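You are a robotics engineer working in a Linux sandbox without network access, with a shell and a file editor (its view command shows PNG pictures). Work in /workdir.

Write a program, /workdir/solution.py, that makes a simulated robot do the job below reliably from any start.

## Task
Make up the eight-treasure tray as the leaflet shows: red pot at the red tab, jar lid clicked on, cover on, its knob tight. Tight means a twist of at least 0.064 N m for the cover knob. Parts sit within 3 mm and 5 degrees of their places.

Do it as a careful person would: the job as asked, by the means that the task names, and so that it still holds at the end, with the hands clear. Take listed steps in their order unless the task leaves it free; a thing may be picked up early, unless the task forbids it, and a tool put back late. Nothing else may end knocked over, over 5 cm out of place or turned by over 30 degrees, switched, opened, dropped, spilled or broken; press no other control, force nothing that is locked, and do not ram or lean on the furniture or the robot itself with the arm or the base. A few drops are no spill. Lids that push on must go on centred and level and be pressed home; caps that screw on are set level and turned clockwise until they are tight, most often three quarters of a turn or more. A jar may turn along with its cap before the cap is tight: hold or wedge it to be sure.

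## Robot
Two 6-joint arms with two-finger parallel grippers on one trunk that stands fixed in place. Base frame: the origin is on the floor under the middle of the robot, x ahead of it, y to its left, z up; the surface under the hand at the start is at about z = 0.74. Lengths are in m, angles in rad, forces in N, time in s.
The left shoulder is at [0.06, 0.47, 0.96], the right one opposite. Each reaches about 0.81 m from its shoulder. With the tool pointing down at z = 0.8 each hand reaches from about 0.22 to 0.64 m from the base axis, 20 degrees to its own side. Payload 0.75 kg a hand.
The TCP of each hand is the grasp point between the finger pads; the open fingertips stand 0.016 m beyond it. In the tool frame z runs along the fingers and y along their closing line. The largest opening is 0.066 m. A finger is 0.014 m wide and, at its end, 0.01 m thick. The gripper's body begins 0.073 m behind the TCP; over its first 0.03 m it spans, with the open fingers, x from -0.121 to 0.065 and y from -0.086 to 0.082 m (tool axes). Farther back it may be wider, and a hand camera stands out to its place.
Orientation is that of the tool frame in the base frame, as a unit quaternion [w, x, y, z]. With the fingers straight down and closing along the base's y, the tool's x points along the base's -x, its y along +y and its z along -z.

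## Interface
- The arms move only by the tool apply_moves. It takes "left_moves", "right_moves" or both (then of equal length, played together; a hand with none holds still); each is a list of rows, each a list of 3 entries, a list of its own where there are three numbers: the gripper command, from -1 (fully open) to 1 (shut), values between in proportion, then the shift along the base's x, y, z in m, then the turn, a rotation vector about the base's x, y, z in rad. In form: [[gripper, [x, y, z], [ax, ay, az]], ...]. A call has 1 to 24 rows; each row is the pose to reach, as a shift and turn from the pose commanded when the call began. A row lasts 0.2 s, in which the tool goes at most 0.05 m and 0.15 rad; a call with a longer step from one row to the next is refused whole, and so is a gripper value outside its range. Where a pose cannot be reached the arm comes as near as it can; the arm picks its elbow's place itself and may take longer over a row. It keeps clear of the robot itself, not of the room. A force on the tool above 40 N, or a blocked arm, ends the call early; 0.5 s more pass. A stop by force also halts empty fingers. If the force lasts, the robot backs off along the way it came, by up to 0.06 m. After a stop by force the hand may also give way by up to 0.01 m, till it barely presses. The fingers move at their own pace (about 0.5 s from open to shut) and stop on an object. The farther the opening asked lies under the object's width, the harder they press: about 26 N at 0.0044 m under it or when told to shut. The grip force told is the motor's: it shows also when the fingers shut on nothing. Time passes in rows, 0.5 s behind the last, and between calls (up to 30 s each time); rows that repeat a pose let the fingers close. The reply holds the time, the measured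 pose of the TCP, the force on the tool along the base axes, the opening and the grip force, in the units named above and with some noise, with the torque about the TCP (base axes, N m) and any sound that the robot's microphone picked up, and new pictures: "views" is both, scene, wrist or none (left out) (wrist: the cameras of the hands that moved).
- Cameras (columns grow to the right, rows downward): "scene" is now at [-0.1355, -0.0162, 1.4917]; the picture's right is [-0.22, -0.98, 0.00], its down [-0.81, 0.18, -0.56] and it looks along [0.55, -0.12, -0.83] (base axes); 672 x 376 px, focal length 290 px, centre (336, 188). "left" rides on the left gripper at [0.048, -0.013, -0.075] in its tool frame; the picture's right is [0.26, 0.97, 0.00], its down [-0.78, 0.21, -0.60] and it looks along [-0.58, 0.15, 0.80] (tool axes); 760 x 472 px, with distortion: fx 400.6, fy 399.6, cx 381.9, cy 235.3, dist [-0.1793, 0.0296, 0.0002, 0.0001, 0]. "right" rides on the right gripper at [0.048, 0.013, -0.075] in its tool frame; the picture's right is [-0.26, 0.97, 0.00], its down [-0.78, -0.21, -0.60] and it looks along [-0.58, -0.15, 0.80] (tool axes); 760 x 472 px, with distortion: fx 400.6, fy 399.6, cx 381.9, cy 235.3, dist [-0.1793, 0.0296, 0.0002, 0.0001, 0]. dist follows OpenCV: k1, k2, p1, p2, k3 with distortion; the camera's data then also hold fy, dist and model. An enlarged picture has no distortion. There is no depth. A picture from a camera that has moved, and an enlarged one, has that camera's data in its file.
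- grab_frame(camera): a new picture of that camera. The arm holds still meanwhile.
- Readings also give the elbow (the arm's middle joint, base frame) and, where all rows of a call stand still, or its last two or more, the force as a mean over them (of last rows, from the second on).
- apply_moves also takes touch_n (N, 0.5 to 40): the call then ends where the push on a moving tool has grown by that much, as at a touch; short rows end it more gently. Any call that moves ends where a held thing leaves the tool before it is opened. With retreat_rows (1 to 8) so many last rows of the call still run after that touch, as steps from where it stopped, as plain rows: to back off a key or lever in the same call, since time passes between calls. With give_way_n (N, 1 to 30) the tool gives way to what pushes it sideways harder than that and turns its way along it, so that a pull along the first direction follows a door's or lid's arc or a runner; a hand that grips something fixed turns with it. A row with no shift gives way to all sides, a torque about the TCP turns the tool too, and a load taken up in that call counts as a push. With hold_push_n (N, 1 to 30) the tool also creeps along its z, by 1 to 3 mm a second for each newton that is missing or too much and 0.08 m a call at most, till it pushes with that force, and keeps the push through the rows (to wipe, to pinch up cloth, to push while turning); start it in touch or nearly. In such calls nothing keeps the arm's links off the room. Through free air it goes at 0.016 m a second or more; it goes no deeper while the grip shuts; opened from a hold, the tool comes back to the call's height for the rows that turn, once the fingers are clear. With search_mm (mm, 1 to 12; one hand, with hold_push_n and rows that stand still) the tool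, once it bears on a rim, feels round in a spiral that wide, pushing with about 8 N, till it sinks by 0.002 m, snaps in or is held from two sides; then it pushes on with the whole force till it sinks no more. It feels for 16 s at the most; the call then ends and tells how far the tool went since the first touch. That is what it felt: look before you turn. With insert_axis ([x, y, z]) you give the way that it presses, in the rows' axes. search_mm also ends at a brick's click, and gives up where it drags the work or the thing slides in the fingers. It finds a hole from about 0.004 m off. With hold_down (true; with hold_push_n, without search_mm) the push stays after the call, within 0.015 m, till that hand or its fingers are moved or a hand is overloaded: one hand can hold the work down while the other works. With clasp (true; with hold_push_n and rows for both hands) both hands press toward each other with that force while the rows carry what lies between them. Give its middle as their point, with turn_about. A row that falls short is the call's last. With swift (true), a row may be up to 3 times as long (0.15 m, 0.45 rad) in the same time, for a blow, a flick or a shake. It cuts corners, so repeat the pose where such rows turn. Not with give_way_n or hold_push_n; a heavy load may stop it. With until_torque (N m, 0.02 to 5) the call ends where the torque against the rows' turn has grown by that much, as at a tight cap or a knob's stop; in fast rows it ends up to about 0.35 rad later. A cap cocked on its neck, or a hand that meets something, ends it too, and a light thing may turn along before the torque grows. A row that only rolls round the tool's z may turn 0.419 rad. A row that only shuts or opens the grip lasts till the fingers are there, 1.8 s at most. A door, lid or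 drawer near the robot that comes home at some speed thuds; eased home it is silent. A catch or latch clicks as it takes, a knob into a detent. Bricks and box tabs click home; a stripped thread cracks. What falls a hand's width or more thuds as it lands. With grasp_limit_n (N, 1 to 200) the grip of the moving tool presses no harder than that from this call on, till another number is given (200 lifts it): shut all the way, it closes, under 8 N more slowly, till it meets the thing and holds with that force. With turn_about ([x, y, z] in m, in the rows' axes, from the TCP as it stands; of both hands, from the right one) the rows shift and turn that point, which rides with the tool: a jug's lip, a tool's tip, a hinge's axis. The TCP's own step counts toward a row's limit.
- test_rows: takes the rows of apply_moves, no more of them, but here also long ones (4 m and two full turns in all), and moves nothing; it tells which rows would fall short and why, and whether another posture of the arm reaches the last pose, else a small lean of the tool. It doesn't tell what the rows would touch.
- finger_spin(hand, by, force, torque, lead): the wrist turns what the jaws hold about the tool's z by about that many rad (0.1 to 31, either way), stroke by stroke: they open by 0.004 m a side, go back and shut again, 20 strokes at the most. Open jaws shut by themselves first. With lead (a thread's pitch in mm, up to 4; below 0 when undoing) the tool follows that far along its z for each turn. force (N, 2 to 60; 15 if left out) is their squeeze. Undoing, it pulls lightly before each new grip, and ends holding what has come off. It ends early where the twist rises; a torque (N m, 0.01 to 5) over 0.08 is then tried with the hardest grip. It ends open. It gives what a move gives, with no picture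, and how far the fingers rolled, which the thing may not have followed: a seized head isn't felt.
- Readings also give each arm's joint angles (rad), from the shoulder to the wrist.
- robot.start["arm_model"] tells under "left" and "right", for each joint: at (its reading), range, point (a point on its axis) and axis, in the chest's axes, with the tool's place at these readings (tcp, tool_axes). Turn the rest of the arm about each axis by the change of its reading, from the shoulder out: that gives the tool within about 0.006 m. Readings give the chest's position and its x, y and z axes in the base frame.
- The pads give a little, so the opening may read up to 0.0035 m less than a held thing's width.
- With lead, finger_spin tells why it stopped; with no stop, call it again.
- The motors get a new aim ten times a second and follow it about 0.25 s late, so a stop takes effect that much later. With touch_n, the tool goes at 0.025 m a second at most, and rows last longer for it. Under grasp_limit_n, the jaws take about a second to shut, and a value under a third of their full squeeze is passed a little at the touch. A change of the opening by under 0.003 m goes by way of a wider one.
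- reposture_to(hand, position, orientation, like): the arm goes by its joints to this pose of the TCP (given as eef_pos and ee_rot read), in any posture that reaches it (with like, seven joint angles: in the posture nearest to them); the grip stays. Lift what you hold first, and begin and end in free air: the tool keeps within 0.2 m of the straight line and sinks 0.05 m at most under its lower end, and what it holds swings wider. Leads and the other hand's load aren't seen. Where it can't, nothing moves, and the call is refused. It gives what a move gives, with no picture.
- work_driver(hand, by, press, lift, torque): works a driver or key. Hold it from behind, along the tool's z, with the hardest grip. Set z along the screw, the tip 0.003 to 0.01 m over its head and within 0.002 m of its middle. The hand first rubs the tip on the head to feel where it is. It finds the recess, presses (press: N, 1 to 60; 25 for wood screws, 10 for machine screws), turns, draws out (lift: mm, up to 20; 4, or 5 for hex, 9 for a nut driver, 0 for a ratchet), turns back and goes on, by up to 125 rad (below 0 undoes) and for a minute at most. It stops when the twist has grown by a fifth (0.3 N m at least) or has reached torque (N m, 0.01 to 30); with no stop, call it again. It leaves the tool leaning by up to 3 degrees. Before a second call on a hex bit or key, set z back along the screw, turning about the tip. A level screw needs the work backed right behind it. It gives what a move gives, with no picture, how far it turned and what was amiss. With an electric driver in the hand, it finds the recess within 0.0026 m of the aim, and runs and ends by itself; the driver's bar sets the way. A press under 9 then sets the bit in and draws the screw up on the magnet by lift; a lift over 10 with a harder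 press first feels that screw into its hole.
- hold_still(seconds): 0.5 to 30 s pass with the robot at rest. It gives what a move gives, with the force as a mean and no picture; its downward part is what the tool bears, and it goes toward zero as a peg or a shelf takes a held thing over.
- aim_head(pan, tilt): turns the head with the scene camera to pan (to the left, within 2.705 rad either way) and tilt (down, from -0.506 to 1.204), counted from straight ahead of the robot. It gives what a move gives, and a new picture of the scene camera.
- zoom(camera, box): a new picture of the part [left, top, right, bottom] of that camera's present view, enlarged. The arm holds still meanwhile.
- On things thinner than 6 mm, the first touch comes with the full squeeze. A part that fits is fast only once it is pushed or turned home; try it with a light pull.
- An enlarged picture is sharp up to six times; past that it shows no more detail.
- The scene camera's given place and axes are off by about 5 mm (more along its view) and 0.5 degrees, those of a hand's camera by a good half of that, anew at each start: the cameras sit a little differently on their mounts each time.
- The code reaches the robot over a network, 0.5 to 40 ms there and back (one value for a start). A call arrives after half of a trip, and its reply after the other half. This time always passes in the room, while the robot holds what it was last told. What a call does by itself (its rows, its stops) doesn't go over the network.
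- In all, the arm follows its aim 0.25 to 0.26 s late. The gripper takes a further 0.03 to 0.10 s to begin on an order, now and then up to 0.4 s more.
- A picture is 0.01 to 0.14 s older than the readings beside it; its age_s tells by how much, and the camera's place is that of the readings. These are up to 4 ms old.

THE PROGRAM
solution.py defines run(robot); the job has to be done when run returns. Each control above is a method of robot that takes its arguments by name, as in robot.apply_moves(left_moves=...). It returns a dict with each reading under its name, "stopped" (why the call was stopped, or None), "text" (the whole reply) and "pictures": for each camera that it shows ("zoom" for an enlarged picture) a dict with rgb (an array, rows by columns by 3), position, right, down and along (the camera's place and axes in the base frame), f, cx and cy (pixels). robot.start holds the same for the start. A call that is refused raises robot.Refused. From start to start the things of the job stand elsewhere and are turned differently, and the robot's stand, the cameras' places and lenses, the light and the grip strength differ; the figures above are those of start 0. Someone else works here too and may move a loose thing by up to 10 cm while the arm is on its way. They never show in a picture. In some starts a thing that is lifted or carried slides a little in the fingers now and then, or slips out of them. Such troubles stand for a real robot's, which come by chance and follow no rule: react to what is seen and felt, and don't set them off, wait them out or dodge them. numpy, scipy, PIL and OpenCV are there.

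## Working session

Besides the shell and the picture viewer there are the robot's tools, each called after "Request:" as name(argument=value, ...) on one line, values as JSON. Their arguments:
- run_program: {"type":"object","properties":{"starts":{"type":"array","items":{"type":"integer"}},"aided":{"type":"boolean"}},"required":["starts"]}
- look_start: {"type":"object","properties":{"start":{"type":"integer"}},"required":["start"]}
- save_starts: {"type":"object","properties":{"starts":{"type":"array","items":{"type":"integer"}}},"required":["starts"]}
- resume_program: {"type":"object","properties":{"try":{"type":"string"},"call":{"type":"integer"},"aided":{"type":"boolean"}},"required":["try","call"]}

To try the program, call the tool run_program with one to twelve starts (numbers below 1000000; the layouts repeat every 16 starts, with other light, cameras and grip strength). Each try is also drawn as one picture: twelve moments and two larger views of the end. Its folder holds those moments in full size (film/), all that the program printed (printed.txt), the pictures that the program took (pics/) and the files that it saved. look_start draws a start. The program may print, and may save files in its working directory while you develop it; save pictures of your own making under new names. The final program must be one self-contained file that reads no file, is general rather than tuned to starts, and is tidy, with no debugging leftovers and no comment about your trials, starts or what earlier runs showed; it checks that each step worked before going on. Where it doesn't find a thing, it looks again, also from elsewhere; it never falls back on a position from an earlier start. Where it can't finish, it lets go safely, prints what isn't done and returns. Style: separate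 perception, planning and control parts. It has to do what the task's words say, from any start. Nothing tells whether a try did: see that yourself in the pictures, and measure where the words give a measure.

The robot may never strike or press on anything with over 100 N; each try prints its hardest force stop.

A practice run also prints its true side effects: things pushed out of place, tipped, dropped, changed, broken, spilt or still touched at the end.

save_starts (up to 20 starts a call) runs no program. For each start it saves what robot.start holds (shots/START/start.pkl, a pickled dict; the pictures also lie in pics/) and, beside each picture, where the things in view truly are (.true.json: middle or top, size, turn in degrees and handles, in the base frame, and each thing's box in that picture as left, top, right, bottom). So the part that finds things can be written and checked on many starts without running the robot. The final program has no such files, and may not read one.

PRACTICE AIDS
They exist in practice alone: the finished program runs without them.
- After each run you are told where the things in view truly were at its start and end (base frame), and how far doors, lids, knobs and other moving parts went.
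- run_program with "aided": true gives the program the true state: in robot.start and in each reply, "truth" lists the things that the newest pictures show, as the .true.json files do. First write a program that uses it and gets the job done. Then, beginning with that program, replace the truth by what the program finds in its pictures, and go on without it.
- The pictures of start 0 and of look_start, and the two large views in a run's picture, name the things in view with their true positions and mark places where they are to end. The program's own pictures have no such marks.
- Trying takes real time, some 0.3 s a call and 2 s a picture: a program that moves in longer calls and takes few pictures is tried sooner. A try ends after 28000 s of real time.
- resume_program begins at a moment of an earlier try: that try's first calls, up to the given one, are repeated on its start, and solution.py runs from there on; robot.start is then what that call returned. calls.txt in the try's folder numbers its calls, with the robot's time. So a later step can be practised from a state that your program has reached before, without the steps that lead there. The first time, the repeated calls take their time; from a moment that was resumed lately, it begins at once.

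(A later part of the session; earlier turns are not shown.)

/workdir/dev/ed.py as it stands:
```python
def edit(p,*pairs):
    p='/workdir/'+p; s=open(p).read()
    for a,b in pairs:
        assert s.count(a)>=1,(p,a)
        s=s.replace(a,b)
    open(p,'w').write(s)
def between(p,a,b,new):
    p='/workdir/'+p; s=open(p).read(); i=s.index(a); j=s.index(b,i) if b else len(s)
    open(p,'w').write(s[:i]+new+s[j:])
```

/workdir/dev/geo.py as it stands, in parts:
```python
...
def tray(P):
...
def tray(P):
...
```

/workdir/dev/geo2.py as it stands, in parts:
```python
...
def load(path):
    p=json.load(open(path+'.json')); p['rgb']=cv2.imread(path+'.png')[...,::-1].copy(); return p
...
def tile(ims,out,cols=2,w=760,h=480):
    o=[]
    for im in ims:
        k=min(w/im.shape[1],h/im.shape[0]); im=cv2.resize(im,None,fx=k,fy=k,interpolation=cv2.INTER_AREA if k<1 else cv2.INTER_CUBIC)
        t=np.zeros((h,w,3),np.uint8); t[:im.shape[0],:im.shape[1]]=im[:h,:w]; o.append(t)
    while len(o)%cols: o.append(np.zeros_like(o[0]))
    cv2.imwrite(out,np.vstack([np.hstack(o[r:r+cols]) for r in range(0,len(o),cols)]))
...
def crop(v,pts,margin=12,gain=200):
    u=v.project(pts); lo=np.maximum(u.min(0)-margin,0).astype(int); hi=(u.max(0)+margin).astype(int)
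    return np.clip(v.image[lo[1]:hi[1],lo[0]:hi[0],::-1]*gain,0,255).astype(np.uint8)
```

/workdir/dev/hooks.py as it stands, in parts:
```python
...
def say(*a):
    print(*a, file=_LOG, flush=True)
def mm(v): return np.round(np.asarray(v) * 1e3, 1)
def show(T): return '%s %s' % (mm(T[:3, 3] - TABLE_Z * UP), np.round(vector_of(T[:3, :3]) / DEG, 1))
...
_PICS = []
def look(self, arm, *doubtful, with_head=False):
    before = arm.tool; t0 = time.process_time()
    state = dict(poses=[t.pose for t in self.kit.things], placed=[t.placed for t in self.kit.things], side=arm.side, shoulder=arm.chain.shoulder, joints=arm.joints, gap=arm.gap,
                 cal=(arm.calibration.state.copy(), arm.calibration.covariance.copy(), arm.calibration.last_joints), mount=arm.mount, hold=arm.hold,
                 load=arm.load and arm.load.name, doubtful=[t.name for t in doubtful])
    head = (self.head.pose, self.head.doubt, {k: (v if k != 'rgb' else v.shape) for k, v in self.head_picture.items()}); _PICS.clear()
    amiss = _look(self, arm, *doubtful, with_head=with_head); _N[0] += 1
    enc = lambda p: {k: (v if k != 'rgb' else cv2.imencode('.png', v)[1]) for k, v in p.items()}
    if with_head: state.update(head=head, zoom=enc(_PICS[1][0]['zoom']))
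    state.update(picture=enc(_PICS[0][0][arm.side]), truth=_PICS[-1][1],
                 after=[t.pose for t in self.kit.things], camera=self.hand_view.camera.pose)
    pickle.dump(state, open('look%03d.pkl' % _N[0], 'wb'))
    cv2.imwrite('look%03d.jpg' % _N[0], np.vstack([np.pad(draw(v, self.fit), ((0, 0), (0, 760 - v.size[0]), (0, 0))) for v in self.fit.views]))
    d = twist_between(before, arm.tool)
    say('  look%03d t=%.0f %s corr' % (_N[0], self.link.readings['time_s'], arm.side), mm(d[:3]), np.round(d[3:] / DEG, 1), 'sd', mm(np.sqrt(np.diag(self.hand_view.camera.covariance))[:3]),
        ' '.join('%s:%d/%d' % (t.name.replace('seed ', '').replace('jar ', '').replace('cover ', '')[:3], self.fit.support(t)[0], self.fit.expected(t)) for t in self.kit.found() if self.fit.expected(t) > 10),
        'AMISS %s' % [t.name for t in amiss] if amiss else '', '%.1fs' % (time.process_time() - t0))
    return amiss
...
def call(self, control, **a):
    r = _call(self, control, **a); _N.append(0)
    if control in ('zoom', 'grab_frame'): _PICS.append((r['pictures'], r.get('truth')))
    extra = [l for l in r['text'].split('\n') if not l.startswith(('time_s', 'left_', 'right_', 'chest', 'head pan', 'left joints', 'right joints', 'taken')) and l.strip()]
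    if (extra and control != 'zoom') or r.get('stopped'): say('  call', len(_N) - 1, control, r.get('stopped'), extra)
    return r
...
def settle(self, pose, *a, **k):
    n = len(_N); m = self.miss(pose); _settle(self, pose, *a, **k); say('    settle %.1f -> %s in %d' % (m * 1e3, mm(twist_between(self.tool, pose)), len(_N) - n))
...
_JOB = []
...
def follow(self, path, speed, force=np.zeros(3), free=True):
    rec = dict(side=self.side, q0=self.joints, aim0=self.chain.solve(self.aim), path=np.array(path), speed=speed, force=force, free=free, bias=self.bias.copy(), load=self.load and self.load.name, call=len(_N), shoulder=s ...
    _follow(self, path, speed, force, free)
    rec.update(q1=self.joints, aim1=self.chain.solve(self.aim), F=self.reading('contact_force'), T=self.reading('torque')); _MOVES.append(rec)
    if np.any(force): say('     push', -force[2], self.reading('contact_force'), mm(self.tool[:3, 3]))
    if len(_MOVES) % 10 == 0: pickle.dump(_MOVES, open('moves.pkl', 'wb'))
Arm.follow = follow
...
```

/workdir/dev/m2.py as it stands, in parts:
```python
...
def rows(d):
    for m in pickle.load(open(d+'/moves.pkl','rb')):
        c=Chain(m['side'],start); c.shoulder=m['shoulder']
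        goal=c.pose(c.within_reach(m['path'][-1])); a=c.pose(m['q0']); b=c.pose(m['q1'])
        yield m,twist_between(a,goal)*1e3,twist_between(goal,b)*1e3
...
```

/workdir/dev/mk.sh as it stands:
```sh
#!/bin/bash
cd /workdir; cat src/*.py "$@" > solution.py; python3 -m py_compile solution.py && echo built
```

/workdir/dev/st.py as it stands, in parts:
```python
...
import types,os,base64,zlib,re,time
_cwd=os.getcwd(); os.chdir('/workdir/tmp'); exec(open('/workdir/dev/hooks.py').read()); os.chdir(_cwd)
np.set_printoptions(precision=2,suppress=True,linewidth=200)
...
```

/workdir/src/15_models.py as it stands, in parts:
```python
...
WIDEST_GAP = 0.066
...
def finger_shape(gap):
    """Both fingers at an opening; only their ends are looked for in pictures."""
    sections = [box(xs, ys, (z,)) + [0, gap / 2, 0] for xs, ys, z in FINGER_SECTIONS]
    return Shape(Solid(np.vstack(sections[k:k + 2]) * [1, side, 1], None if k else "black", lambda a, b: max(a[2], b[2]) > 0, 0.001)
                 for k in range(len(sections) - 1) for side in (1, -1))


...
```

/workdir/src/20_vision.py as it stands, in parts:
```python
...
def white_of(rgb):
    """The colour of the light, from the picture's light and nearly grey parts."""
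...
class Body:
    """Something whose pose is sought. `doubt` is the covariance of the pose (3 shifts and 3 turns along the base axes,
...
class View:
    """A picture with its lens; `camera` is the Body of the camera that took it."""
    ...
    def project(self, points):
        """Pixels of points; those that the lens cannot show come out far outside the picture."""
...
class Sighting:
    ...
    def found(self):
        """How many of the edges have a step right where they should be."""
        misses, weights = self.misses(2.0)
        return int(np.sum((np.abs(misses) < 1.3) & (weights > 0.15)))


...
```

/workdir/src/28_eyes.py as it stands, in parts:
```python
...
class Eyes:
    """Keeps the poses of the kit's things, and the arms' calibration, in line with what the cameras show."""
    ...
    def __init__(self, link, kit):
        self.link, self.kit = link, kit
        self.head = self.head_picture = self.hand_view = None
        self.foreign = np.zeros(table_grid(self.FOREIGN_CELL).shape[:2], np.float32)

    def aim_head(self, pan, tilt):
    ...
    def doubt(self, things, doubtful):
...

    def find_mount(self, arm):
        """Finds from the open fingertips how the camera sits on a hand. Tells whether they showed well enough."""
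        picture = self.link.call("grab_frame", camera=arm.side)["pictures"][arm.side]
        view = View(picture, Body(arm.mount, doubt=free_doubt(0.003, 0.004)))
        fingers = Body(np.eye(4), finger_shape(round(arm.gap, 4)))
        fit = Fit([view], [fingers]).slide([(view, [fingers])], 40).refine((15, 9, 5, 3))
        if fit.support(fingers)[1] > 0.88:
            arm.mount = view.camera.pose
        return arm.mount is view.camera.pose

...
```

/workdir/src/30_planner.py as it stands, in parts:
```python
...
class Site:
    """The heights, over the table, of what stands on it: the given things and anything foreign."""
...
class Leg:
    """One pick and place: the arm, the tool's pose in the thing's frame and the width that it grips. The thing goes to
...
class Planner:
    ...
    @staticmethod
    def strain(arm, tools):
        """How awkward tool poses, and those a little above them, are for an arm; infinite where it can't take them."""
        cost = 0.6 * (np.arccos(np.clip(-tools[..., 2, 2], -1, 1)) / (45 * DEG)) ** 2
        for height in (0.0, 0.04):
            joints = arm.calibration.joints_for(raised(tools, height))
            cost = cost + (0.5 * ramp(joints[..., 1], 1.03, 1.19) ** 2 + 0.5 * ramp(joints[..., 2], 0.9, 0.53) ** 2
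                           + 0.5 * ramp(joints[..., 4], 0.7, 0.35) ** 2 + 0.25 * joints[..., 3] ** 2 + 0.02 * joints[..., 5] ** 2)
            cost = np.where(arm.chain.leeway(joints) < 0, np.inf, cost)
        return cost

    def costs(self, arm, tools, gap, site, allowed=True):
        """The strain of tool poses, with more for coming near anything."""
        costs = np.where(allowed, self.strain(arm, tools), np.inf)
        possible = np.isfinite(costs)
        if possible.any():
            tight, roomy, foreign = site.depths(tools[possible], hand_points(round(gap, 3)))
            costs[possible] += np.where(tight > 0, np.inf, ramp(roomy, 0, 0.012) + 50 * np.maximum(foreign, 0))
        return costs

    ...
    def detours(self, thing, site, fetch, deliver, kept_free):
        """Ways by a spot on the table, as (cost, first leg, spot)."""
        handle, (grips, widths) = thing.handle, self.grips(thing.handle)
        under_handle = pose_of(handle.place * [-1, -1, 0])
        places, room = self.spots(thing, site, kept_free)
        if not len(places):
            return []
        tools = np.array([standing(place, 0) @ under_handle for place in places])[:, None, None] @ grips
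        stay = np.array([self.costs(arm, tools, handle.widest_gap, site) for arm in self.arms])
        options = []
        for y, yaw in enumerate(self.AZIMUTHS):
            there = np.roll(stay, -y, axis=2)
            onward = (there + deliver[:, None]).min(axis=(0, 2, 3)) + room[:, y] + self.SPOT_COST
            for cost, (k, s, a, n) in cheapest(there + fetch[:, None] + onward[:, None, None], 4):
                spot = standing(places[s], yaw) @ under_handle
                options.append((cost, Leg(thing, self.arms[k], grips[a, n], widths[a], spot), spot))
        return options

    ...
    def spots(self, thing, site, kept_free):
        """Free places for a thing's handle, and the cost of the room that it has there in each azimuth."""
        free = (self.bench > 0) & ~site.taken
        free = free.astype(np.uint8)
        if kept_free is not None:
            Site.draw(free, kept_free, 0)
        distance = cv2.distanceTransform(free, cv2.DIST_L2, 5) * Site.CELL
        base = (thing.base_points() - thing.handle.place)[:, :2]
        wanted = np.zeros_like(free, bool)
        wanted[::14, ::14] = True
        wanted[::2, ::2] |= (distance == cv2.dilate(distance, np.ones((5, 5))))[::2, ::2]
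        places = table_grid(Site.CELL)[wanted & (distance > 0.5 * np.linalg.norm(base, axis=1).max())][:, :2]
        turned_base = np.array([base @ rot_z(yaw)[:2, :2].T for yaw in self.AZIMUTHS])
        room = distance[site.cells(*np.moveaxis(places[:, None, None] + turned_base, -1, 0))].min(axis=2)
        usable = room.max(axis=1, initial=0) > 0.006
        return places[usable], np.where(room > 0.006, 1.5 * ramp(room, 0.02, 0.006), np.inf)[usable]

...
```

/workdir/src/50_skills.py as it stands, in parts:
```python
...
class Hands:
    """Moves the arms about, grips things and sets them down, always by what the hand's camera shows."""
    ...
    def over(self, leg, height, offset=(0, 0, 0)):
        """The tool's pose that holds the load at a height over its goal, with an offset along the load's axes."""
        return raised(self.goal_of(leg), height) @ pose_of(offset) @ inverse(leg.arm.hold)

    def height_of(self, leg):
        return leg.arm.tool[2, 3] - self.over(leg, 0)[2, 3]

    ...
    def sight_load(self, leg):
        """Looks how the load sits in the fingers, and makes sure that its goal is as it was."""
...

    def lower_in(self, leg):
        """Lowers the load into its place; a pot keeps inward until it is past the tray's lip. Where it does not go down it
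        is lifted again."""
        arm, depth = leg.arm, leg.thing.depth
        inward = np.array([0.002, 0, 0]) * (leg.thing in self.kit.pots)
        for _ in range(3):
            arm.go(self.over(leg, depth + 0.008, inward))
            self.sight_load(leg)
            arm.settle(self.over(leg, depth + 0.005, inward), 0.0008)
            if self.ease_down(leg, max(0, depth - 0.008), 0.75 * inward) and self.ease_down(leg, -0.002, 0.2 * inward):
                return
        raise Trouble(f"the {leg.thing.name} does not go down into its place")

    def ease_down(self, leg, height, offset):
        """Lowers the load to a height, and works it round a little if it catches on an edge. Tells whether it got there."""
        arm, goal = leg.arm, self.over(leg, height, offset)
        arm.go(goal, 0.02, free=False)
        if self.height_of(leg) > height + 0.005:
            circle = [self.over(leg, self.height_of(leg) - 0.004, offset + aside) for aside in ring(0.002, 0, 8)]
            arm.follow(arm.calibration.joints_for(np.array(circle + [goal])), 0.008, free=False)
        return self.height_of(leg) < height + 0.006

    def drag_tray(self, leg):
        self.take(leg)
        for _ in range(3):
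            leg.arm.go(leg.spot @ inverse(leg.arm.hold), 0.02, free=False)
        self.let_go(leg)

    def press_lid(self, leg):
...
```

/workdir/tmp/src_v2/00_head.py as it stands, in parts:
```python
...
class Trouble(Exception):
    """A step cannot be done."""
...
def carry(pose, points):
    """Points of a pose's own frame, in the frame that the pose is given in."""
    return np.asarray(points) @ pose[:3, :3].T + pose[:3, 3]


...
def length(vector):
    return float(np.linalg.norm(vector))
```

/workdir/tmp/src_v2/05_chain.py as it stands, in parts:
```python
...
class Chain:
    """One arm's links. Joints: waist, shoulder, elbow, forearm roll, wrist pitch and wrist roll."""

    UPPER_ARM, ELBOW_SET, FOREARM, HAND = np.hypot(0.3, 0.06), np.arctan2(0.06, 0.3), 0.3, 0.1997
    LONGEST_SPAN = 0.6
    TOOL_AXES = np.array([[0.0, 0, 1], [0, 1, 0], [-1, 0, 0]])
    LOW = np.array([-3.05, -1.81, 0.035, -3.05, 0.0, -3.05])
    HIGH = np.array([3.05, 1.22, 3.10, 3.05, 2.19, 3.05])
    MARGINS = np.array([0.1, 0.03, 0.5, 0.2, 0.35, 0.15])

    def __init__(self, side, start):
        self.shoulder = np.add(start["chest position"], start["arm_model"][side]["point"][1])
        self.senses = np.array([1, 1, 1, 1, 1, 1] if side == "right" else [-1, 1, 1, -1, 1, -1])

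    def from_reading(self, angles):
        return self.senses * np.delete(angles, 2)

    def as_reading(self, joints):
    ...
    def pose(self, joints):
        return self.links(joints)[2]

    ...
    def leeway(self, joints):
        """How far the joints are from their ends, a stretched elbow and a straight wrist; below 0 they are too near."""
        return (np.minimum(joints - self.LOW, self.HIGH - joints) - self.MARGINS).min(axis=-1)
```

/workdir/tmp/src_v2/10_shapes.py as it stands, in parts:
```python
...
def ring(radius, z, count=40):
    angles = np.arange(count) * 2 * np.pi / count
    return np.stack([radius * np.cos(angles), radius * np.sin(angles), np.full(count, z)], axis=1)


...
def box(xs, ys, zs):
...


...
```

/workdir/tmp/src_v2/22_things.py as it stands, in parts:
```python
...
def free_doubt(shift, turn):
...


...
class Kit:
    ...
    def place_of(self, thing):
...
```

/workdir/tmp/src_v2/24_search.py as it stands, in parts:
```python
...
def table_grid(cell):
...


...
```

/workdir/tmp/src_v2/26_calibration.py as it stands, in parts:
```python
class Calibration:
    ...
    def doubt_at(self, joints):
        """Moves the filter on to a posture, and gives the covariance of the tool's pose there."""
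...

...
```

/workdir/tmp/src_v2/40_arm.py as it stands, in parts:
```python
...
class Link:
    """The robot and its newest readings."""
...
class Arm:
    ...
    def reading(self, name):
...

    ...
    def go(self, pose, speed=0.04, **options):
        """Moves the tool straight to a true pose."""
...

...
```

```bash
cd /workdir && cp -r src tmp/src_v3 && cat > tmp/e.py <<'E'
exec(open('/workdir/dev/ed.py').read())
edit('src/05_chain.py',
("    MARGINS = np.array([0.1, 0.03, 0.5, 0.2, 0.35, 0.15])\n","    EASY_LOW, EASY_HIGH = LOW + [0.1, 0.03, 0.5, 0.2, 0.35, 0.15], HIGH - [0.1, 0.03, 0.5, 0.2, 0.22, 0.15]\n"),
("(np.minimum(joints - self.LOW, self.HIGH - joints) - self.MARGINS).min(axis=-1)","np.minimum(joints - self.EASY_LOW, self.EASY_HIGH - joints).min(axis=-1)"))
edit('src/30_planner.py',
("    def strain(arm, tools):\n        \"\"\"How awkward tool poses, and those a little above them, are for an arm; infinite where it can't take them.\"\"\"",
 "    def strain(arm, tools, spare=0.0):\n        \"\"\"How awkward tool poses, and those a little above them, are for an arm; infinite where it can't take them with\n        some leeway to spare.\"\"\""),
("arm.chain.leeway(joints) < 0,","arm.chain.leeway(joints) < spare,"),
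("def costs(self, arm, tools, gap, site, allowed=True):","def costs(self, arm, tools, gap, site, allowed=True, spare=0.0):"),
("self.strain(arm, tools), np.inf)","self.strain(arm, tools, spare), np.inf)"),
("stay = np.array([self.costs(arm, tools, handle.widest_gap, site) for arm in self.arms])","stay = np.array([self.costs(arm, tools, handle.widest_gap + 0.004, site, spare=0.025) for arm in self.arms])"),
('"""Free places for a thing\'s handle, and the cost of the room that it has there in each azimuth."""','"""New, free places for a thing\'s handle, and the cost of the room that it has there in each azimuth."""'),
("        places = table_grid(Site.CELL)[wanted & (distance","        wanted &= np.linalg.norm((table_grid(Site.CELL) - carry(thing.pose, thing.handle.place))[..., :2], axis=-1) > 0.008\n        places = table_grid(Site.CELL)[wanted & (distance"),
("        free = (self.bench > 0) & ~site.taken\n        free = free.astype(np.uint8)\n","        free = ((self.bench > 0) & ~site.taken).astype(np.uint8)\n"))
edit('src/28_eyes.py',
("        self.head = self.head_picture = self.hand_view = None\n","        self.head = self.head_picture = self.hand_view = None\n        self.whites = collections.defaultdict(list)\n"),
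("""    def find_mount(self, arm):""",'''    def view_from(self, arm, camera):
        """A view from a hand's camera. Its exposure follows the scene late, so a glaring picture is taken again; the
        colour of its light is that of all its pictures."""
        for _ in range(4):
            picture = self.link.call("grab_frame", camera=arm.side)["pictures"][arm.side]
            if np.mean(picture["rgb"].min(axis=2) >= 250) < 0.06:
                break
        self.whites[arm].append(white_of(picture["rgb"]))
        return View(picture, camera, np.median(self.whites[arm], axis=0))

    def find_mount(self, arm):'''),
("""        picture = self.link.call("grab_frame", camera=arm.side)["pictures"][arm.side]
        view = View(picture, Body(arm.mount, doubt=free_doubt(0.003, 0.004)))
""","""        view = self.view_from(arm, Body(arm.mount, doubt=free_doubt(0.003, 0.004)))
"""),
("""        picture = self.link.call("grab_frame", camera=arm.side)["pictures"][arm.side]
        tool, things, fingers = arm.tool, self.doubt(self.kit.found(), doubtful), finger_shape(round(arm.gap, 3)).solids
        view = self.hand_view = View(picture, Body(tool @ arm.mount, None, arm.calibration.doubt_at(arm.joints), tool[:3, 3]))
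""","""        view = self.hand_view = self.view_from(arm, None)
        tool, things, fingers = arm.tool, self.doubt(self.kit.found(), doubtful), finger_shape(round(arm.gap, 3)).solids
        view.camera = Body(tool @ arm.mount, None, arm.calibration.doubt_at(arm.joints), tool[:3, 3])
"""),
("def view_from(self, arm, camera):","def view_from(self, arm, camera=None):"),("self.view_from(arm, None)","self.view_from(arm)"))
between('src/50_skills.py',"    def lower_in(self, leg):","    def ease_down",'''    def lower_in(self, leg):
        """Lowers the load into its place. Where it does not go down it is lifted again."""
        for _ in range(3):
            leg.arm.go(self.over(leg, leg.thing.depth + 0.008))
            self.sight_load(leg)
            if self.feel_onto_stud(leg) if leg.thing is self.kit.knob else self.slide_in(leg):
                return
        raise Trouble(f"the {leg.thing.name} does not go down into its place")

    def feel_onto_stud(self, leg):
        """Sets the knob down on the stud's end, in one place after another, until it sinks over it."""
        arm, highest = leg.arm, 0.0
        for offset in np.vstack([np.zeros((2, 3)), ring(0.0012, 0, 5), ring(0.0023, 0, 8)]):
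            arm.settle(self.over(leg, 0.007, offset), 0.0007)
            arm.go(self.over(leg, -0.0015, offset), 0.015, free=False)
            highest = max(highest, self.height_of(leg))
            if self.height_of(leg) < np.clip(highest - 0.002, 0.001, 0.002):
                return True
            arm.go(self.over(leg, 0.008, offset), free=False)
        return False

    def slide_in(self, leg):
        """Lowers the load all the way, if it goes; a pot keeps inward until it is past the tray's lip."""
        depth, inward = leg.thing.depth, np.array([0.002, 0, 0]) * (leg.thing in self.kit.pots)
        leg.arm.settle(self.over(leg, depth + 0.005, inward), 0.0008)
        return self.ease_down(leg, max(0, depth - 0.008), 0.75 * inward) and self.ease_down(leg, -0.002, 0.2 * inward)

''')
E
python3 tmp/e.py; grep -n "MARGINS" -r src dev | head; grep -h "lower_in done" -A1 runs/021_*/dev.txt | grep -o "h -\?[0-9.]*\|^ *[a-z ]* est" | paste - - | awk '{k=$3; if($4=="pot")k="pot"; else if ($4!="est") k=$3" "$4; a[k]=a[k]" "$2} END{for(k in a) print k":"a[k]}'
```

```text
cover knob: 2.6 2.9 -0.1 -0.3 -0.2
pot: 0.9 -0.7 0.1 0.8 1.2 1.4 0.7 1.1 0.2 1.0 1.9 1.6 1.2 0.2 0.5 0.5 1.0 -0.4 0.1 -0.2 1.0 1.3 1.9 0.6 0.8 0.4 0.3 0.4 0.4 1.7 1.5 0.3
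jar lid: 0.6 0.3 0.3 0.1
cover: -0.4 -0.5 0.4 -0.5
seed jar: -0.6 -0.5 -1.0 -1.0
```

```bash
cd /workdir && cat > tmp/e.py <<'E'
exec(open('/workdir/dev/ed.py').read())
edit('dev/hooks.py',
("zoom=enc(_PICS[1][0]['zoom'])","zoom=enc(_PICS[-1][0]['zoom'])"),
("picture=enc(_PICS[0][0][arm.side])","picture=enc(_PICS[-1 - with_head][0][arm.side]), white=self.hand_view.white"),
("    if control in ('zoom', 'grab_frame'): _PICS","    if control == 'grab_frame' and (g := np.mean(r['pictures'][a['camera']]['rgb'].min(axis=2) >= 250)) > 0.05: say('    glare %.2f' % g)\n    if control in ('zoom', 'grab_frame'): _PICS"),
("    if len(_MOVES) % 10 == 0:","    if not free and self.load and self.load.name == 'cover knob' and speed == 0.015: say('     hop h %.1f' % (_JOB[-1].hands.height_of(Leg(self.load, self, None, 0.01)) * 1e3), mm((self.tool @ self.hold - _JOB[-1].kit.place_of(self.load))[:3, 3]), self.reading('contact_force'))\n    if len(_MOVES) % 10 == 0:"))
E
python3 tmp/e.py
cat > dev/xd.py <<'E'

# ---- drop campaign (development only) ----
_RNG = [None]; _DROPPED = set(); _ARMED = [None]
SPARED = {'seed jar', 'tray'}
_travel = Hands.travel
def travel(self, arm, pose):
    if _RNG[0] is None: _RNG[0] = np.random.default_rng(int(abs(self.kit.tray.pose[0, 3]) * 1e7) if self.kit.tray.pose is not None else 1) if arm.load else None
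    if arm.load and arm.load.name not in _DROPPED | SPARED and length((pose - arm.tool)[:2, 3]) > 0.08: _ARMED[0] = arm
    try: _travel(self, arm, pose)
    finally: _ARMED[0] = None
Hands.travel = travel
_call2 = Link.call
def call(self, control, **a):
    arm = _ARMED[0]
    if arm and control == 'apply_moves':
        key = arm.side + '_moves'; rows = a[key]
        if length(rows[-1][1][:2]) > 0.05 and len(rows) > 5:
            k = int(_RNG[0].integers(1, len(rows) - 1)); _DROPPED.add(arm.load.name); _ARMED[0] = None
            g = float(np.clip(1 - 2 * (arm.gap + 0.012) / WIDEST_GAP, -1, 1))
            a[key] = rows[:k] + [[g, *r[1:]] for r in rows[k:k + 3]]; a[key] += [[g, *a[key][-1][1:]]] * (len(a[key]) < 24)
            _call2(self, control, **a)
            r = _call2(self, control, views='none', **{key: [[1.0, [0, 0, 0], [0, 0, 0]]] * 2})
            say('DROP', arm.load.name, 'row', k, 'of', len(rows), 'at', show(arm.tool @ arm.hold), self.sounds[-2:])
            return dict(r, stopped='dropped on purpose')
    return _call2(self, control, **a)
Link.call = call
_sv2 = Eyes.survey
def survey(self):
    shots = []; cu = self.close_up
    before = dict(poses=[t.pose for t in self.kit.things], placed=[t.placed for t in self.kit.things], head=(self.head.pose, self.head.doubt, {k: (v if k != 'rgb' else v.shape) for k, v in self.head_picture.items()}))
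    _PICS.clear(); _sv2(self)
    enc = lambda p: {k: (v if k != 'rgb' else cv2.imencode('.png', v)[1]) for k, v in p.items()}
    truth = {t['name']: t for p in _PICS for t in p[1] or []}
    pickle.dump(dict(before, zooms=[enc(p[0]['zoom']) for p in _PICS], truth=list(truth.values()), after=[t.pose for t in self.kit.things]), open('survey%d.pkl' % (len(_N) - 1), 'wb'))
Eyes.survey = survey
E
dev/mk.sh dev/hooks.py dev/xd.py; export OMP_NUM_THREADS=1 OPENBLAS_NUM_THREADS=1; python3 dev/rp.py 021_start17 70 92; timeout 500 python3 dev/p1.py 4 7 9 15
```

```text
built
070 - corr [ 0.4  0.4 -0.1] [ 0.1 -0.1 -0. ] pin:122/126 0.2s
092 cover knob corr [ 0.   0.1 -0.2] [ 0.  0. -0.] tra:136/173 red:162/163 tea:112/147 ora:182/186 pur:177/180 yel:74/75 blu:98/105 pin:248/255 gre:194/213 cov:580/672 kno:42/49 RELERR [-1.5 -1.3 -1.6] 1.3s
4 shift [-36.  18.] ['blue pot'] 4.9s
    aside L>0.40,0.06:-0/24 jar:R>0.40,-0.14:-0/56L35/56 lid:R>0.40,-0.14:5/57L35/57 red:R>0.44,-0.02:5/12L15/24 tea:R30/12 ora:L>0.42,0.41:-0/24L45/24 pur:L40/12 yel:R>0.42,-0.11:35/12L45/12 blu:L25/24 pin:R>0.42,-0.03:5/24L15/24 gre:L-0/24 cov:L20/4 kno:R>0.40,-0.08:45/29L25/29 10s
7 shift [-24.  18.] [] 4.3s
    jar:R35/56 lid:R45/57 red:L20/24 tea:R15/12 ora:L>0.38,-0.05:15/24R30/24 pur:L40/12 yel:R>0.42,-0.11:20/12L45/12 blu:L20/24 pin:R>0.37,-0.03:-0/24L10/24 gre:L-0/24 cov:L20/4 kno:R>0.35,-0.06:-20/29L20/29 8s
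9 shift [-30.  30.] [] 4.3s
    jar:R40/56 lid:R40/57 red:L20/24 tea:R15/12 ora:L45/24 pur:L40/12 yel:R>0.45,-0.11:20/24L40/12 blu:L20/24 pin:R>0.34,-0.04:-0/24L5/24 gre:L-0/24 cov:L20/4 kno:R40/29 6s
15 shift [0. 0.] [] 5.0s
    jar:R10/56 lid:R10/57 red:R-0/24 tea:R-0/24 ora:L>0.45,0.01:15/12R15/24 pur:R>0.63,-0.44:-0/12R20/24 yel:R30/12 blu:R35/12 pin:R35/12 gre:R25/24 cov:L>0.43,0.08:10/4R25/4 kno:R25/29 7s
```

Request:
run_program(starts=[32,34,37,45], aided=true)

```text
start 32: the program ran to its end; ended at 238 s after 181 calls; force stops 0; side effects: none; picture: runs/022_start32/film.png
truly, at the start (base frame, m): lacquer tray middle [0.505, -0.025, 0.755], turned -90.0 degrees; red snack pot middle [0.316, -0.135, 0.765], turned -88.0 degrees; teal snack pot middle [0.432, -0.239, 0.765], turned -85.0 degrees; orange snack pot middle [0.304, 0.333, 0.765], turned 84.0 degrees; purple snack pot middle [0.312, 0.098, 0.765], turned -92.0 degrees; yellow snack pot middle [0.578, -0.262, 0.765], turned 5.0 degrees; blue snack pot middle [0.33, -0.017, 0.765], turned -94.0 degrees; pink snack pot middle [0.315, -0.263, 0.765], turned -80.0 degrees; green snack pot middle [0.328, 0.225, 0.765], turned -88.0 degrees; seed jar middle [0.342, -0.38, 0.763], turned -100.0 degrees; tray cover middle [0.506, 0.247, 0.767], turned -91.0 degrees; jar lid middle [0.476, -0.346, 0.746], turned 91.0 degrees; cover knob middle [0.61, -0.359, 0.753], turned 167.0 degrees; side board middle [0.47, -0.57, 0.795], turned -90.0 degrees; label rail middle [0.428, -0.57, 0.771], turned -90.0 degrees; side board middle [0.512, -0.57, 0.795], turned -90.0 degrees
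truly, at the end (base frame, m): lacquer tray middle [0.468, -0.051, 0.755], turned -90.0 degrees; red snack pot middle [0.294, -0.105, 0.777], turned -66.0 degrees; teal snack pot middle [0.432, -0.239, 0.765], turned -85.0 degrees; orange snack pot middle [0.304, 0.333, 0.765], turned 84.0 degrees; purple snack pot middle [0.312, 0.098, 0.765], turned -92.0 degrees; yellow snack pot middle [0.578, -0.262, 0.765], turned 5.0 degrees; blue snack pot middle [0.309, -0.017, 0.765], turned -103.0 degrees; pink snack pot middle [0.315, -0.263, 0.765], turned -80.0 degrees; green snack pot middle [0.328, 0.225, 0.765], turned -88.0 degrees; seed jar middle [0.477, -0.05, 0.769], turned -129.0 degrees; tray cover middle [0.506, 0.247, 0.767], turned -91.0 degrees; jar lid middle [0.477, -0.05, 0.792], turned 160.0 degrees; cover knob middle [0.61, -0.359, 0.753], turned 167.0 degrees; express label middle [0.437, 0.58, 0.815], turned -90.0 degrees; cone shelf middle [0.331, -0.57, 0.757], turned -90.0 degrees; shelf rest middle [0.331, -0.57, 0.747], turned -90.0 degrees
truly, parts that move: gift box right inner wall turns from 90 (shut) to 0 (open) degrees: 0 at the start, 0 to 0 on the way, 0 at the end; gift box right wall top turns from 90 (shut) to 0 (open) degrees: 0 at the start, 0 to 0 on the way, 0 at the end
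Planning anew: the blue pot has been moved.
Could not put the jar lid in its place: the right arm was stopped: dropped on purpose.
Could not put the red pot in its place: the right arm was stopped: dropped on purpose.
Could not put the red pot in its place: no way found to bring the red pot to its place.
Could not put the red pot in its place: no way found to bring the red pot to its place.
Could not put the red pot in its place: no way found to bring the red pot to its place.
Could not put the red pot in its place: no way found to bring the red pot to its place.
Could not put the red pot in its place: no way found to bring the red pot to its place.
Could not put the red pot in its place: no way found to bring the red pot to its place.
Could not put the red pot in its place: no way found to bring the red pot to its place.
Could not put the red pot in its place: no way found to bring the red pot to its place.
Could not put the red pot in its place: no way found to bring the red pot to its place.
Not done: put the red pot in its place; put the teal pot in its place; put the orange pot in its place; put the purple pot in its place; put the yellow pot in its place; put the blue pot in its place; put the pink pot in its place; put the green pot in its place; put the cover in its place; put the cover knob in its place; tighten the cover knob.

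start 34: the program ran to its end; ended at 819 s after 605 calls; force stops 0; side effects: none; picture: runs/022_start34/film.png
truly, at the start (base frame, m): lacquer tray middle [0.505, -0.025, 0.755], turned -90.0 degrees; red snack pot middle [0.327, -0.121, 0.765], turned -93.0 degrees; teal snack pot middle [0.427, -0.253, 0.765], turned -82.0 degrees; orange snack pot middle [0.317, 0.395, 0.765], turned 59.0 degrees; purple snack pot middle [0.331, 0.093, 0.765], turned -91.0 degrees; yellow snack pot middle [0.577, -0.265, 0.765], turned 53.0 degrees; blue snack pot middle [0.33, -0.017, 0.765], turned -94.0 degrees; pink snack pot middle [0.325, -0.232, 0.765], turned -91.0 degrees; green snack pot middle [0.324, 0.231, 0.765], turned -87.0 degrees; seed jar middle [0.309, -0.37, 0.763], turned -69.0 degrees; tray cover middle [0.51, 0.235, 0.767], turned -86.0 degrees; jar lid middle [0.404, -0.382, 0.746], turned 112.0 degrees; cover knob middle [0.63, -0.371, 0.753], turned -48.0 degrees; side board middle [0.47, -0.57, 0.795], turned -90.0 degrees; side board middle [0.512, -0.57, 0.795], turned -90.0 degrees; sign board middle [0.554, -0.57, 0.813], turned -90.0 degrees
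truly, at the end (base frame, m): lacquer tray middle [0.478, -0.01, 0.755], turned -95.0 degrees; red snack pot middle [0.327, -0.121, 0.765], turned -93.0 degrees; teal snack pot middle [0.427, -0.253, 0.765], turned -82.0 degrees; orange snack pot middle [0.317, 0.395, 0.765], turned 59.0 degrees; purple snack pot middle [0.331, 0.093, 0.765], turned -91.0 degrees; yellow snack pot middle [0.577, -0.265, 0.765], turned 53.0 degrees; blue snack pot middle [0.526, -0.319, 0.765], turned -133.0 degrees; pink snack pot middle [0.325, -0.232, 0.765], turned -91.0 degrees; green snack pot middle [0.324, 0.231, 0.765], turned -87.0 degrees; seed jar middle [0.487, -0.01, 0.769], turned -166.0 degrees; tray cover middle [0.493, 0.257, 0.767], turned -87.0 degrees; jar lid middle [0.582, -0.166, 0.746], turned 1.0 degrees; cover knob middle [0.63, -0.371, 0.753], turned -48.0 degrees; express label middle [0.437, 0.58, 0.815], turned -90.0 degrees; cone shelf middle [0.331, -0.57, 0.757], turned -90.0 degrees; shelf rest middle [0.331, -0.57, 0.747], turned -90.0 degrees
truly, parts that move: gift box right inner wall turns from 90 (shut) to 0 (open) degrees: 0 at the start, 0 to 0 on the way, 0 at the end; gift box right wall top turns from 90 (shut) to 0 (open) degrees: 0 at the start, 0 to 0 on the way, 0 at the end
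Could not put the jar lid in its place: the right arm was stopped: dropped on purpose.
Could not put the jar lid in its place: the fingers shut to 11.1 mm on the jar lid.
Could not bring the tray within reach: the left arm was stopped: stopped in row 3 (left hand): the held thing left the tool; the commanded pose is now the measured one.
Could not bring the tray within reach: the right arm was stopped: dropped on purpose.
Could not put the jar lid in its place: the jar lid does not go down into its place.
Could not put the jar lid in its place: the jar lid does not go down into its place.
Could not put the jar lid in its place: the jar lid does not go down into its place.
Could not put the jar lid in its place: the jar lid does not go down into its place.
Could not put the jar lid in its place: the jar lid does not go down into its place.
Could not put the jar lid in its place: the jar lid does not go down into its place.
Could not put the jar lid in its place: the jar lid does not go down into its place.
Could not put the jar lid in its place: the jar lid does not go down into its place.
Not done: put the jar lid in its place; click the jar lid on; put the red pot in its place; put the teal pot in its place; put the orange pot in its place; put the purple pot in its place; put the yellow pot in its place; put the blue pot in its place; put the pink pot in its place; put the green pot in its place; put the cover in its place; put the cover knob in its place; tighten the cover knob.

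start 37: the program ran to its end; ended at 691 s after 522 calls; force stops 0; side effects: none; picture: runs/022_start37/film.png
truly, at the start (base frame, m): lacquer tray middle [0.505, -0.025, 0.755], turned -90.0 degrees; red snack pot middle [0.33, -0.128, 0.765], turned -87.0 degrees; teal snack pot middle [0.472, -0.253, 0.765], turned -75.0 degrees; orange snack pot middle [0.328, 0.322, 0.765], turned 170.0 degrees; purple snack pot middle [0.306, 0.089, 0.765], turned -171.0 degrees; yellow snack pot middle [0.665, -0.276, 0.765], turned 179.0 degrees; blue snack pot middle [0.324, -0.017, 0.765], turned -85.0 degrees; pink snack pot middle [0.356, -0.278, 0.765], turned -82.0 degrees; green snack pot middle [0.313, 0.215, 0.765], turned -84.0 degrees; seed jar middle [0.383, -0.382, 0.763], turned 14.0 degrees; tray cover middle [0.521, 0.25, 0.767], turned -90.0 degrees; jar lid middle [0.567, -0.223, 0.746], turned 97.0 degrees; cover knob middle [0.627, -0.374, 0.753], turned -72.0 degrees; side board middle [0.47, -0.57, 0.795], turned -90.0 degrees; label rail middle [0.428, -0.57, 0.771], turned -90.0 degrees; side board middle [0.512, -0.57, 0.795], turned -90.0 degrees
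truly, at the end (base frame, m): lacquer tray middle [0.506, -0.023, 0.755], turned -90.0 degrees; red snack pot middle [0.33, -0.128, 0.765], turned -87.0 degrees; teal snack pot middle [0.472, -0.253, 0.765], turned -75.0 degrees; orange snack pot middle [0.328, 0.322, 0.765], turned 170.0 degrees; purple snack pot middle [0.306, 0.089, 0.765], turned -171.0 degrees; yellow snack pot middle [0.665, -0.276, 0.765], turned 179.0 degrees; blue snack pot middle [0.324, -0.017, 0.765], turned -85.0 degrees; pink snack pot middle [0.356, -0.278, 0.765], turned -82.0 degrees; green snack pot middle [0.313, 0.215, 0.765], turned -84.0 degrees; seed jar middle [0.515, -0.022, 0.769], turned 123.0 degrees; tray cover middle [0.521, 0.25, 0.767], turned -90.0 degrees; jar lid middle [0.573, -0.193, 0.746], turned -122.0 degrees; cover knob middle [0.627, -0.374, 0.753], turned -72.0 degrees; express label middle [0.437, 0.58, 0.815], turned -90.0 degrees; cone shelf middle [0.331, -0.57, 0.757], turned -90.0 degrees; shelf rest middle [0.331, -0.57, 0.747], turned -90.0 degrees
truly, parts that move: gift box right inner wall turns from 90 (shut) to 0 (open) degrees: 0 at the start, 0 to 0 on the way, 0 at the end; gift box right wall top turns from 90 (shut) to 0 (open) degrees: 0 at the start, 0 to 0 on the way, 0 at the end
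Could not put the jar lid in its place: the right arm was stopped: dropped on purpose.
Could not put the jar lid in its place: the jar lid does not go down into its place.
Could not put the jar lid in its place: the jar lid does not go down into its place.
Could not put the jar lid in its place: the jar lid does not go down into its place.
Could not put the jar lid in its place: the jar lid does not go down into its place.
Could not put the jar lid in its place: the jar lid does not go down into its place.
Could not clear the hands: the right arm was stopped: stopped in row 3 (right hand): the held thing left the tool; the commanded pose is now the measured one.
Planning anew: the jar lid has been moved.
Could not put the jar lid in its place: the jar lid does not go down into its place.
Could not put the jar lid in its place: the jar lid does not go down into its place.
Could not put the jar lid in its place: the jar lid does not go down into its place.
Not done: put the jar lid in its place; click the jar lid on; put the red pot in its place; put the teal pot in its place; put the orange pot in its place; put the purple pot in its place; put the yellow pot in its place; put the blue pot in its place; put the pink pot in its place; put the green pot in its place; put the cover in its place; put the cover knob in its place; tighten the cover knob.

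start 45: the program ran to its end; ended at 161 s after 124 calls; force stops 0; side effects: none; picture: runs/022_start45/film.png
truly, at the start (base frame, m): lacquer tray middle [0.505, -0.025, 0.755], turned -90.0 degrees; red snack pot middle [0.329, -0.134, 0.765], turned -89.0 degrees; teal snack pot middle [0.51, -0.253, 0.765], turned 0.0 degrees; orange snack pot middle [0.284, 0.319, 0.765], turned 160.0 degrees; purple snack pot middle [0.31, 0.092, 0.765], turned -87.0 degrees; yellow snack pot middle [0.72, -0.315, 0.765], turned -123.0 degrees; blue snack pot middle [0.319, -0.023, 0.765], turned -99.0 degrees; pink snack pot middle [0.366, -0.27, 0.765], turned -174.0 degrees; green snack pot middle [0.34, 0.207, 0.765], turned -90.0 degrees; seed jar middle [0.394, -0.364, 0.763], turned -77.0 degrees; tray cover middle [0.521, 0.25, 0.767], turned -90.0 degrees; jar lid middle [0.527, -0.351, 0.746], turned 71.0 degrees; cover knob middle [0.725, -0.406, 0.753], turned 25.0 degrees; side board middle [0.47, -0.57, 0.795], turned -90.0 degrees; leaflet middle [0.748, -0.005, 0.873], turned -90.0 degrees; label rail middle [0.428, -0.57, 0.771], turned -90.0 degrees
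truly, at the end (base frame, m): lacquer tray middle [0.485, -0.049, 0.755], turned -90.0 degrees; red snack pot middle [0.329, -0.134, 0.765], turned -89.0 degrees; teal snack pot middle [0.51, -0.253, 0.765], turned 0.0 degrees; orange snack pot middle [0.284, 0.319, 0.765], turned 160.0 degrees; purple snack pot middle [0.31, 0.092, 0.765], turned -87.0 degrees; yellow snack pot middle [0.72, -0.315, 0.765], turned -123.0 degrees; blue snack pot middle [0.319, -0.023, 0.765], turned -99.0 degrees; pink snack pot middle [0.366, -0.27, 0.765], turned -174.0 degrees; green snack pot middle [0.34, 0.207, 0.765], turned -90.0 degrees; seed jar middle [0.494, -0.048, 0.769], turned -118.0 degrees; tray cover middle [0.521, 0.25, 0.767], turned -90.0 degrees; jar lid middle [0.53, -0.125, 0.765], turned 57.0 degrees; cover knob middle [0.725, -0.406, 0.753], turned 25.0 degrees; express label middle [0.437, 0.58, 0.815], turned -90.0 degrees; cone shelf middle [0.331, -0.57, 0.757], turned -90.0 degrees; shelf rest middle [0.331, -0.57, 0.747], turned -90.0 degrees
truly, parts that move: gift box right inner wall turns from 90 (shut) to 0 (open) degrees: 0 at the start, 0 to 0 on the way, 0 at the end; gift box right wall top turns from 90 (shut) to 0 (open) degrees: 0 at the start, 0 to 0 on the way, 0 at the end
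Could not put the jar lid in its place: the right arm was stopped: dropped on purpose.
Could not put the jar lid in its place: no way found to bring the jar lid to its place.
Could not put the jar lid in its place: no way found to bring the jar lid to its place.
Could not put the jar lid in its place: no way found to bring the jar lid to its place.
Could not put the jar lid in its place: no way found to bring the jar lid to its place.
Could not put the jar lid in its place: no way found to bring the jar lid to its place.
Could not put the jar lid in its place: no way found to bring the jar lid to its place.
Could not put the jar lid in its place: no way found to bring the jar lid to its place.
Could not put the jar lid in its place: no way found to bring the jar lid to its place.
Could not put the jar lid in its place: no way found to bring the jar lid to its place.
Not done: put the jar lid in its place; click the jar lid on; put the red pot in its place; put the teal pot in its place; put the orange pot in its place; put the purple pot in its place; put the yellow pot in its place; put the blue pot in its place; put the pink pot in its place; put the green pot in its place; put the cover in its place; put the cover knob in its place; tighten the cover knob.
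```

```bash
cd /workdir; for s in 32 34 37 45; do echo == $s; grep -E "DROP|left the tool'|survey" -A1 runs/022_start$s/dev.txt | grep -E "DROP|est|left the" | cut -c1-200 | head -12; done; cat > dev/sv.py <<'E'
"""show the zooms of a saved survey round a place: sv.py run n x y"""
exec(open('/workdir/dev/geo2.py').read())
def survey_crop(d,n,x,y,r=0.13):
    st=pickle.load(open(f'runs/{d}/survey{n}.pkl','rb')); best=None
    for z in st['zooms'][:4]:
        v=View(dict(z,rgb=cv2.imdecode(z['rgb'],1)),Body(st['head'][0])); u=v.project([x,y,0.76]); m=min(*u,*(v.size-u))
        if best is None or m>best[0]: best=(m,v)
    return crop(best[1],box((x-r,x+r),(y-r,y+r),(0.76,)),0)
if __name__=='__main__':
    a=sys.argv[1:]; tile([survey_crop(a[k],a[k+1],float(a[k+2]),float(a[k+3])) for k in range(0,len(a),4)],'tmp/a.png',2,640,480)
E
ls runs/022_*/survey* | tr '\n' ' '
```

```text
== 32
DROP jar lid row 4 of 14 at [ 514.7 -188.3   70.1] [-0.1 -0.2  0.2] []
      jar lid est [ 500.  -288.4    0. ] [-0.  -0.   0.1] true ([0.498, -0.3, 0.746], 92.0, 0, [0.74, 0.752])
DROP red pot row 4 of 9 at [398.6 -49.   76.7] [ 0.  -0.1  0.6] ['snap']
      red pot est [287.9 -99.4  35.9] [-114.2  -24.5 -113.6] true ([0.294, -0.105, 0.777], -66.0, 90, [0.74, 0.815])
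== 34
DROP jar lid row 16 of 24 at [472.6 -85.9  73. ] [  -0.8    0.3 -104. ] []
      jar lid est [ 453.2 -133.    22.2] [ 46.  -23.4   1.3] true ([0.462, -0.137, 0.766], 21.0, 52, [0.732, 0.8])
      tray est [502.5   2.2   0. ] [ -0.   -0.  175.4] true ([0.504, 0.004, 0.755], -95.0, 0, [0.74, 0.771])
      cover est [481.8 255.8   0. ] [-0.   0.   2.9] true ([0.493, 0.257, 0.767], -87.0, 0, [0.74, 0.794])
DROP blue pot row 16 of 18 at [ 519.4 -340.1   62.1] [  0.3   0.2 -44.9] []
      blue pot est [ 516.4 -320.5   -0. ] [ -0.   -0.  -42.9] true ([0.526, -0.319, 0.765], -133.0, 0, [0.74, 0.791])
== 37
DROP jar lid row 5 of 10 at [524.  -42.8  76. ] [-0.  -0.2  1.6] []
      jar lid est [ 580.8 -183.4    0. ] [-0.  -0.   0.4] true ([0.583, -0.181, 0.746], -32.0, 180, [0.74, 0.752])
      jar lid est [ 567.6 -196.2    0. ] [-0.  -0.  -0.3] true ([0.57, -0.194, 0.746], -99.0, 180, [0.74, 0.752])
== 45
DROP jar lid row 10 of 15 at [504.9 -66.9  72.8] [ -0.1   0.2 -13.4] []
      jar lid est [ 532.5 -128.6   17.4] [-10.8  25.7  -1. ] true ([0.53, -0.125, 0.765], 57.0, 29, [0.741, 0.789])
runs/022_start32/survey141.pkl runs/022_start32/survey145.pkl runs/022_start32/survey149.pkl runs/022_start32/survey153.pkl runs/022_start32/survey157.pkl runs/022_start32/survey161.pkl runs/022_start32/survey165.pkl runs/022_start32/survey169.pkl runs/022_start32/survey173.pkl runs/022_start32/survey177.pkl runs/022_start32/survey181.pkl runs/022_start32/survey81.pkl runs/022_start32/survey9.pkl runs/022_start34/survey109.pkl runs/022_start34/survey11.pkl runs/022_start34/survey131.pkl runs/022_start34/survey211.pkl runs/022_start34/survey271.pkl runs/022_start34/survey326.pkl runs/022_start34/survey380.pkl runs/022_start34/survey433.pkl runs/022_start34/survey490.pkl runs/022_start34/survey545.pkl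 runs/022_start34/survey601.pkl runs/022_start34/survey605.pkl runs/022_start34/survey68.pkl runs/022_start34/survey89.pkl runs/022_start37/survey125.pkl runs/022_start37/survey178.pkl runs/022_start37/survey237.pkl runs/022_start37/survey294.pkl runs/022_start37/survey348.pkl runs/022_start37/survey408.pkl runs/022_start37/survey462.pkl runs/022_start37/survey518.pkl runs/022_start37/survey522.pkl runs/022_start37/survey67.pkl runs/022_start37/survey9.pkl runs/022_start45/survey100.pkl runs/022_start45/survey104.pkl runs/022_start45/survey108.pkl runs/022_start45/survey112.pkl runs/022_start45/survey116.pkl runs/022_start45/survey120.pkl runs/022_start45/survey124.pkl runs/022_start45/survey84.pkl runs/022_start45/survey88.pkl runs/022_start45/survey9.pkl runs/022_start45/survey92.pkl runs/022_start45/survey96.pkl 
```

```bash
cd /workdir && for r in 013_start11 020_start111 021_start17 021_start20 021_start27 021_start31 022_start34 022_start37; do n=$(grep -m1 -o "call [0-9]* apply_moves stopped in row [0-9]* ([a-z]* hand): the held" runs/$r/dev.txt | cut -d' ' -f2); echo "== $r $n $(grep -m1 -o 'row [0-9]* ([a-z]* hand): the held' runs/$r/dev.txt)"; [ -n "$n" ] && awk -v n=$n '$1+0>=n-4 && $1+0<=n' runs/$r/calls.txt | cut -c1-150; done; grep -B8 "left the tool; the commanded pose is now the measured one \[" runs/022_start37/dev.txt | cut -c1-160
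```

```text
== 013_start11 134 row 2 (left hand): the held
row 2 (left hand): the held
130 189.4 s apply_moves
131 189.4 s grab_frame
132 191.1 s apply_moves
133 192.2 s apply_moves
134 193.2 s apply_moves
== 020_start111 168 row 2 (right hand): the held
row 2 (right hand): the held
== 021_start17 265 row 2 (right hand): the held
row 2 (right hand): the held
261 391.1 s apply_moves
262 391.1 s grab_frame
263 392.9 s apply_moves
264 394.3 s apply_moves
265 395.1 s apply_moves
== 021_start20 318 row 6 (left hand): the held
row 6 (left hand): the held
314 471.1 s grab_frame
315 473.7 s apply_moves
316 475.3 s apply_moves
317 480.7 s apply_moves
318 482.3 s apply_moves
== 021_start27 59 row 7 (right hand): the held
row 7 (right hand): the held
55 99.7 s apply_moves
56 99.7 s grab_frame
57 101.3 s apply_moves
58 102.4 s apply_moves
59 104.3 s apply_moves
== 021_start31 94 row 2 (right hand): the held
row 2 (right hand): the held
90 146.0 s apply_moves
91 147.1 s apply_moves
92 147.1 s grab_frame
93 148.7 s apply_moves
94 149.6 s apply_moves
== 022_start34 101 row 3 (left hand): the held
row 3 (left hand): the held
97 154.2 s apply_moves
98 154.3 s grab_frame
99 155.8 s apply_moves
100 157.1 s apply_moves
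101 158.2 s apply_moves
== 022_start37 340 row 3 (right hand): the held
row 3 (right hand): the held
336 449.2 s apply_moves
337 449.2 s grab_frame
338 449.6 s zoom
339 452.1 s apply_moves
340 453.3 s apply_moves
  look053 t=424 right corr [-0.2  0.1 -0.1] [-0.  0. -0.] sd [0.5 0.5 0.1] tra:500/539 tea:67/69 cov:536/545 lid:32/34 AMISS ['yellow pot'] 1.2s
    settle 1.4 -> [ 0.1 -0.7 -0.9 -2.8 -0.6  1.1] in 4
  look054 t=436 right corr [ 0.2 -0.1  0.1] [-0.  -0.1  0. ] sd [0.5 0.5 0.1] tra:489/533 tea:67/69 cov:529/544 lid:30/34 AMISS ['yellow pot'] 1.3s
    settle 1.9 -> [ 0.2 -0.7 -0.1 -0.   1.3 -3.3] in 1
PRINT 332 Could not put the jar lid in its place: the jar lid does not go down into its place.
[332] get_clear 
  look055 t=449 right corr [-0.5 -0.4  0.8] [ 0.   0.4 -0.1] sd [0.7 0.7 0.3] tra:53/75 yel:171/188 lid:33/34  0.4s
  glance [] 1.5s
  call 340 apply_moves stopped in row 3 (right hand): the held thing left the tool; the commanded pose is now the measured one ['stopped in row 3 (right hand): awk: fatal: cannot open file `runs/020_start111/calls.txt' for reading: No such file or directory
```

```bash
cd /workdir && export OMP_NUM_THREADS=1 OPENBLAS_NUM_THREADS=1; python3 dev/sv.py 022_start32 141 0.3 -0.1 022_start34 68 0.46 -0.13 022_start37 67 0.58 -0.18 022_start45 84 0.53 -0.12
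```

```text
(no output)
```

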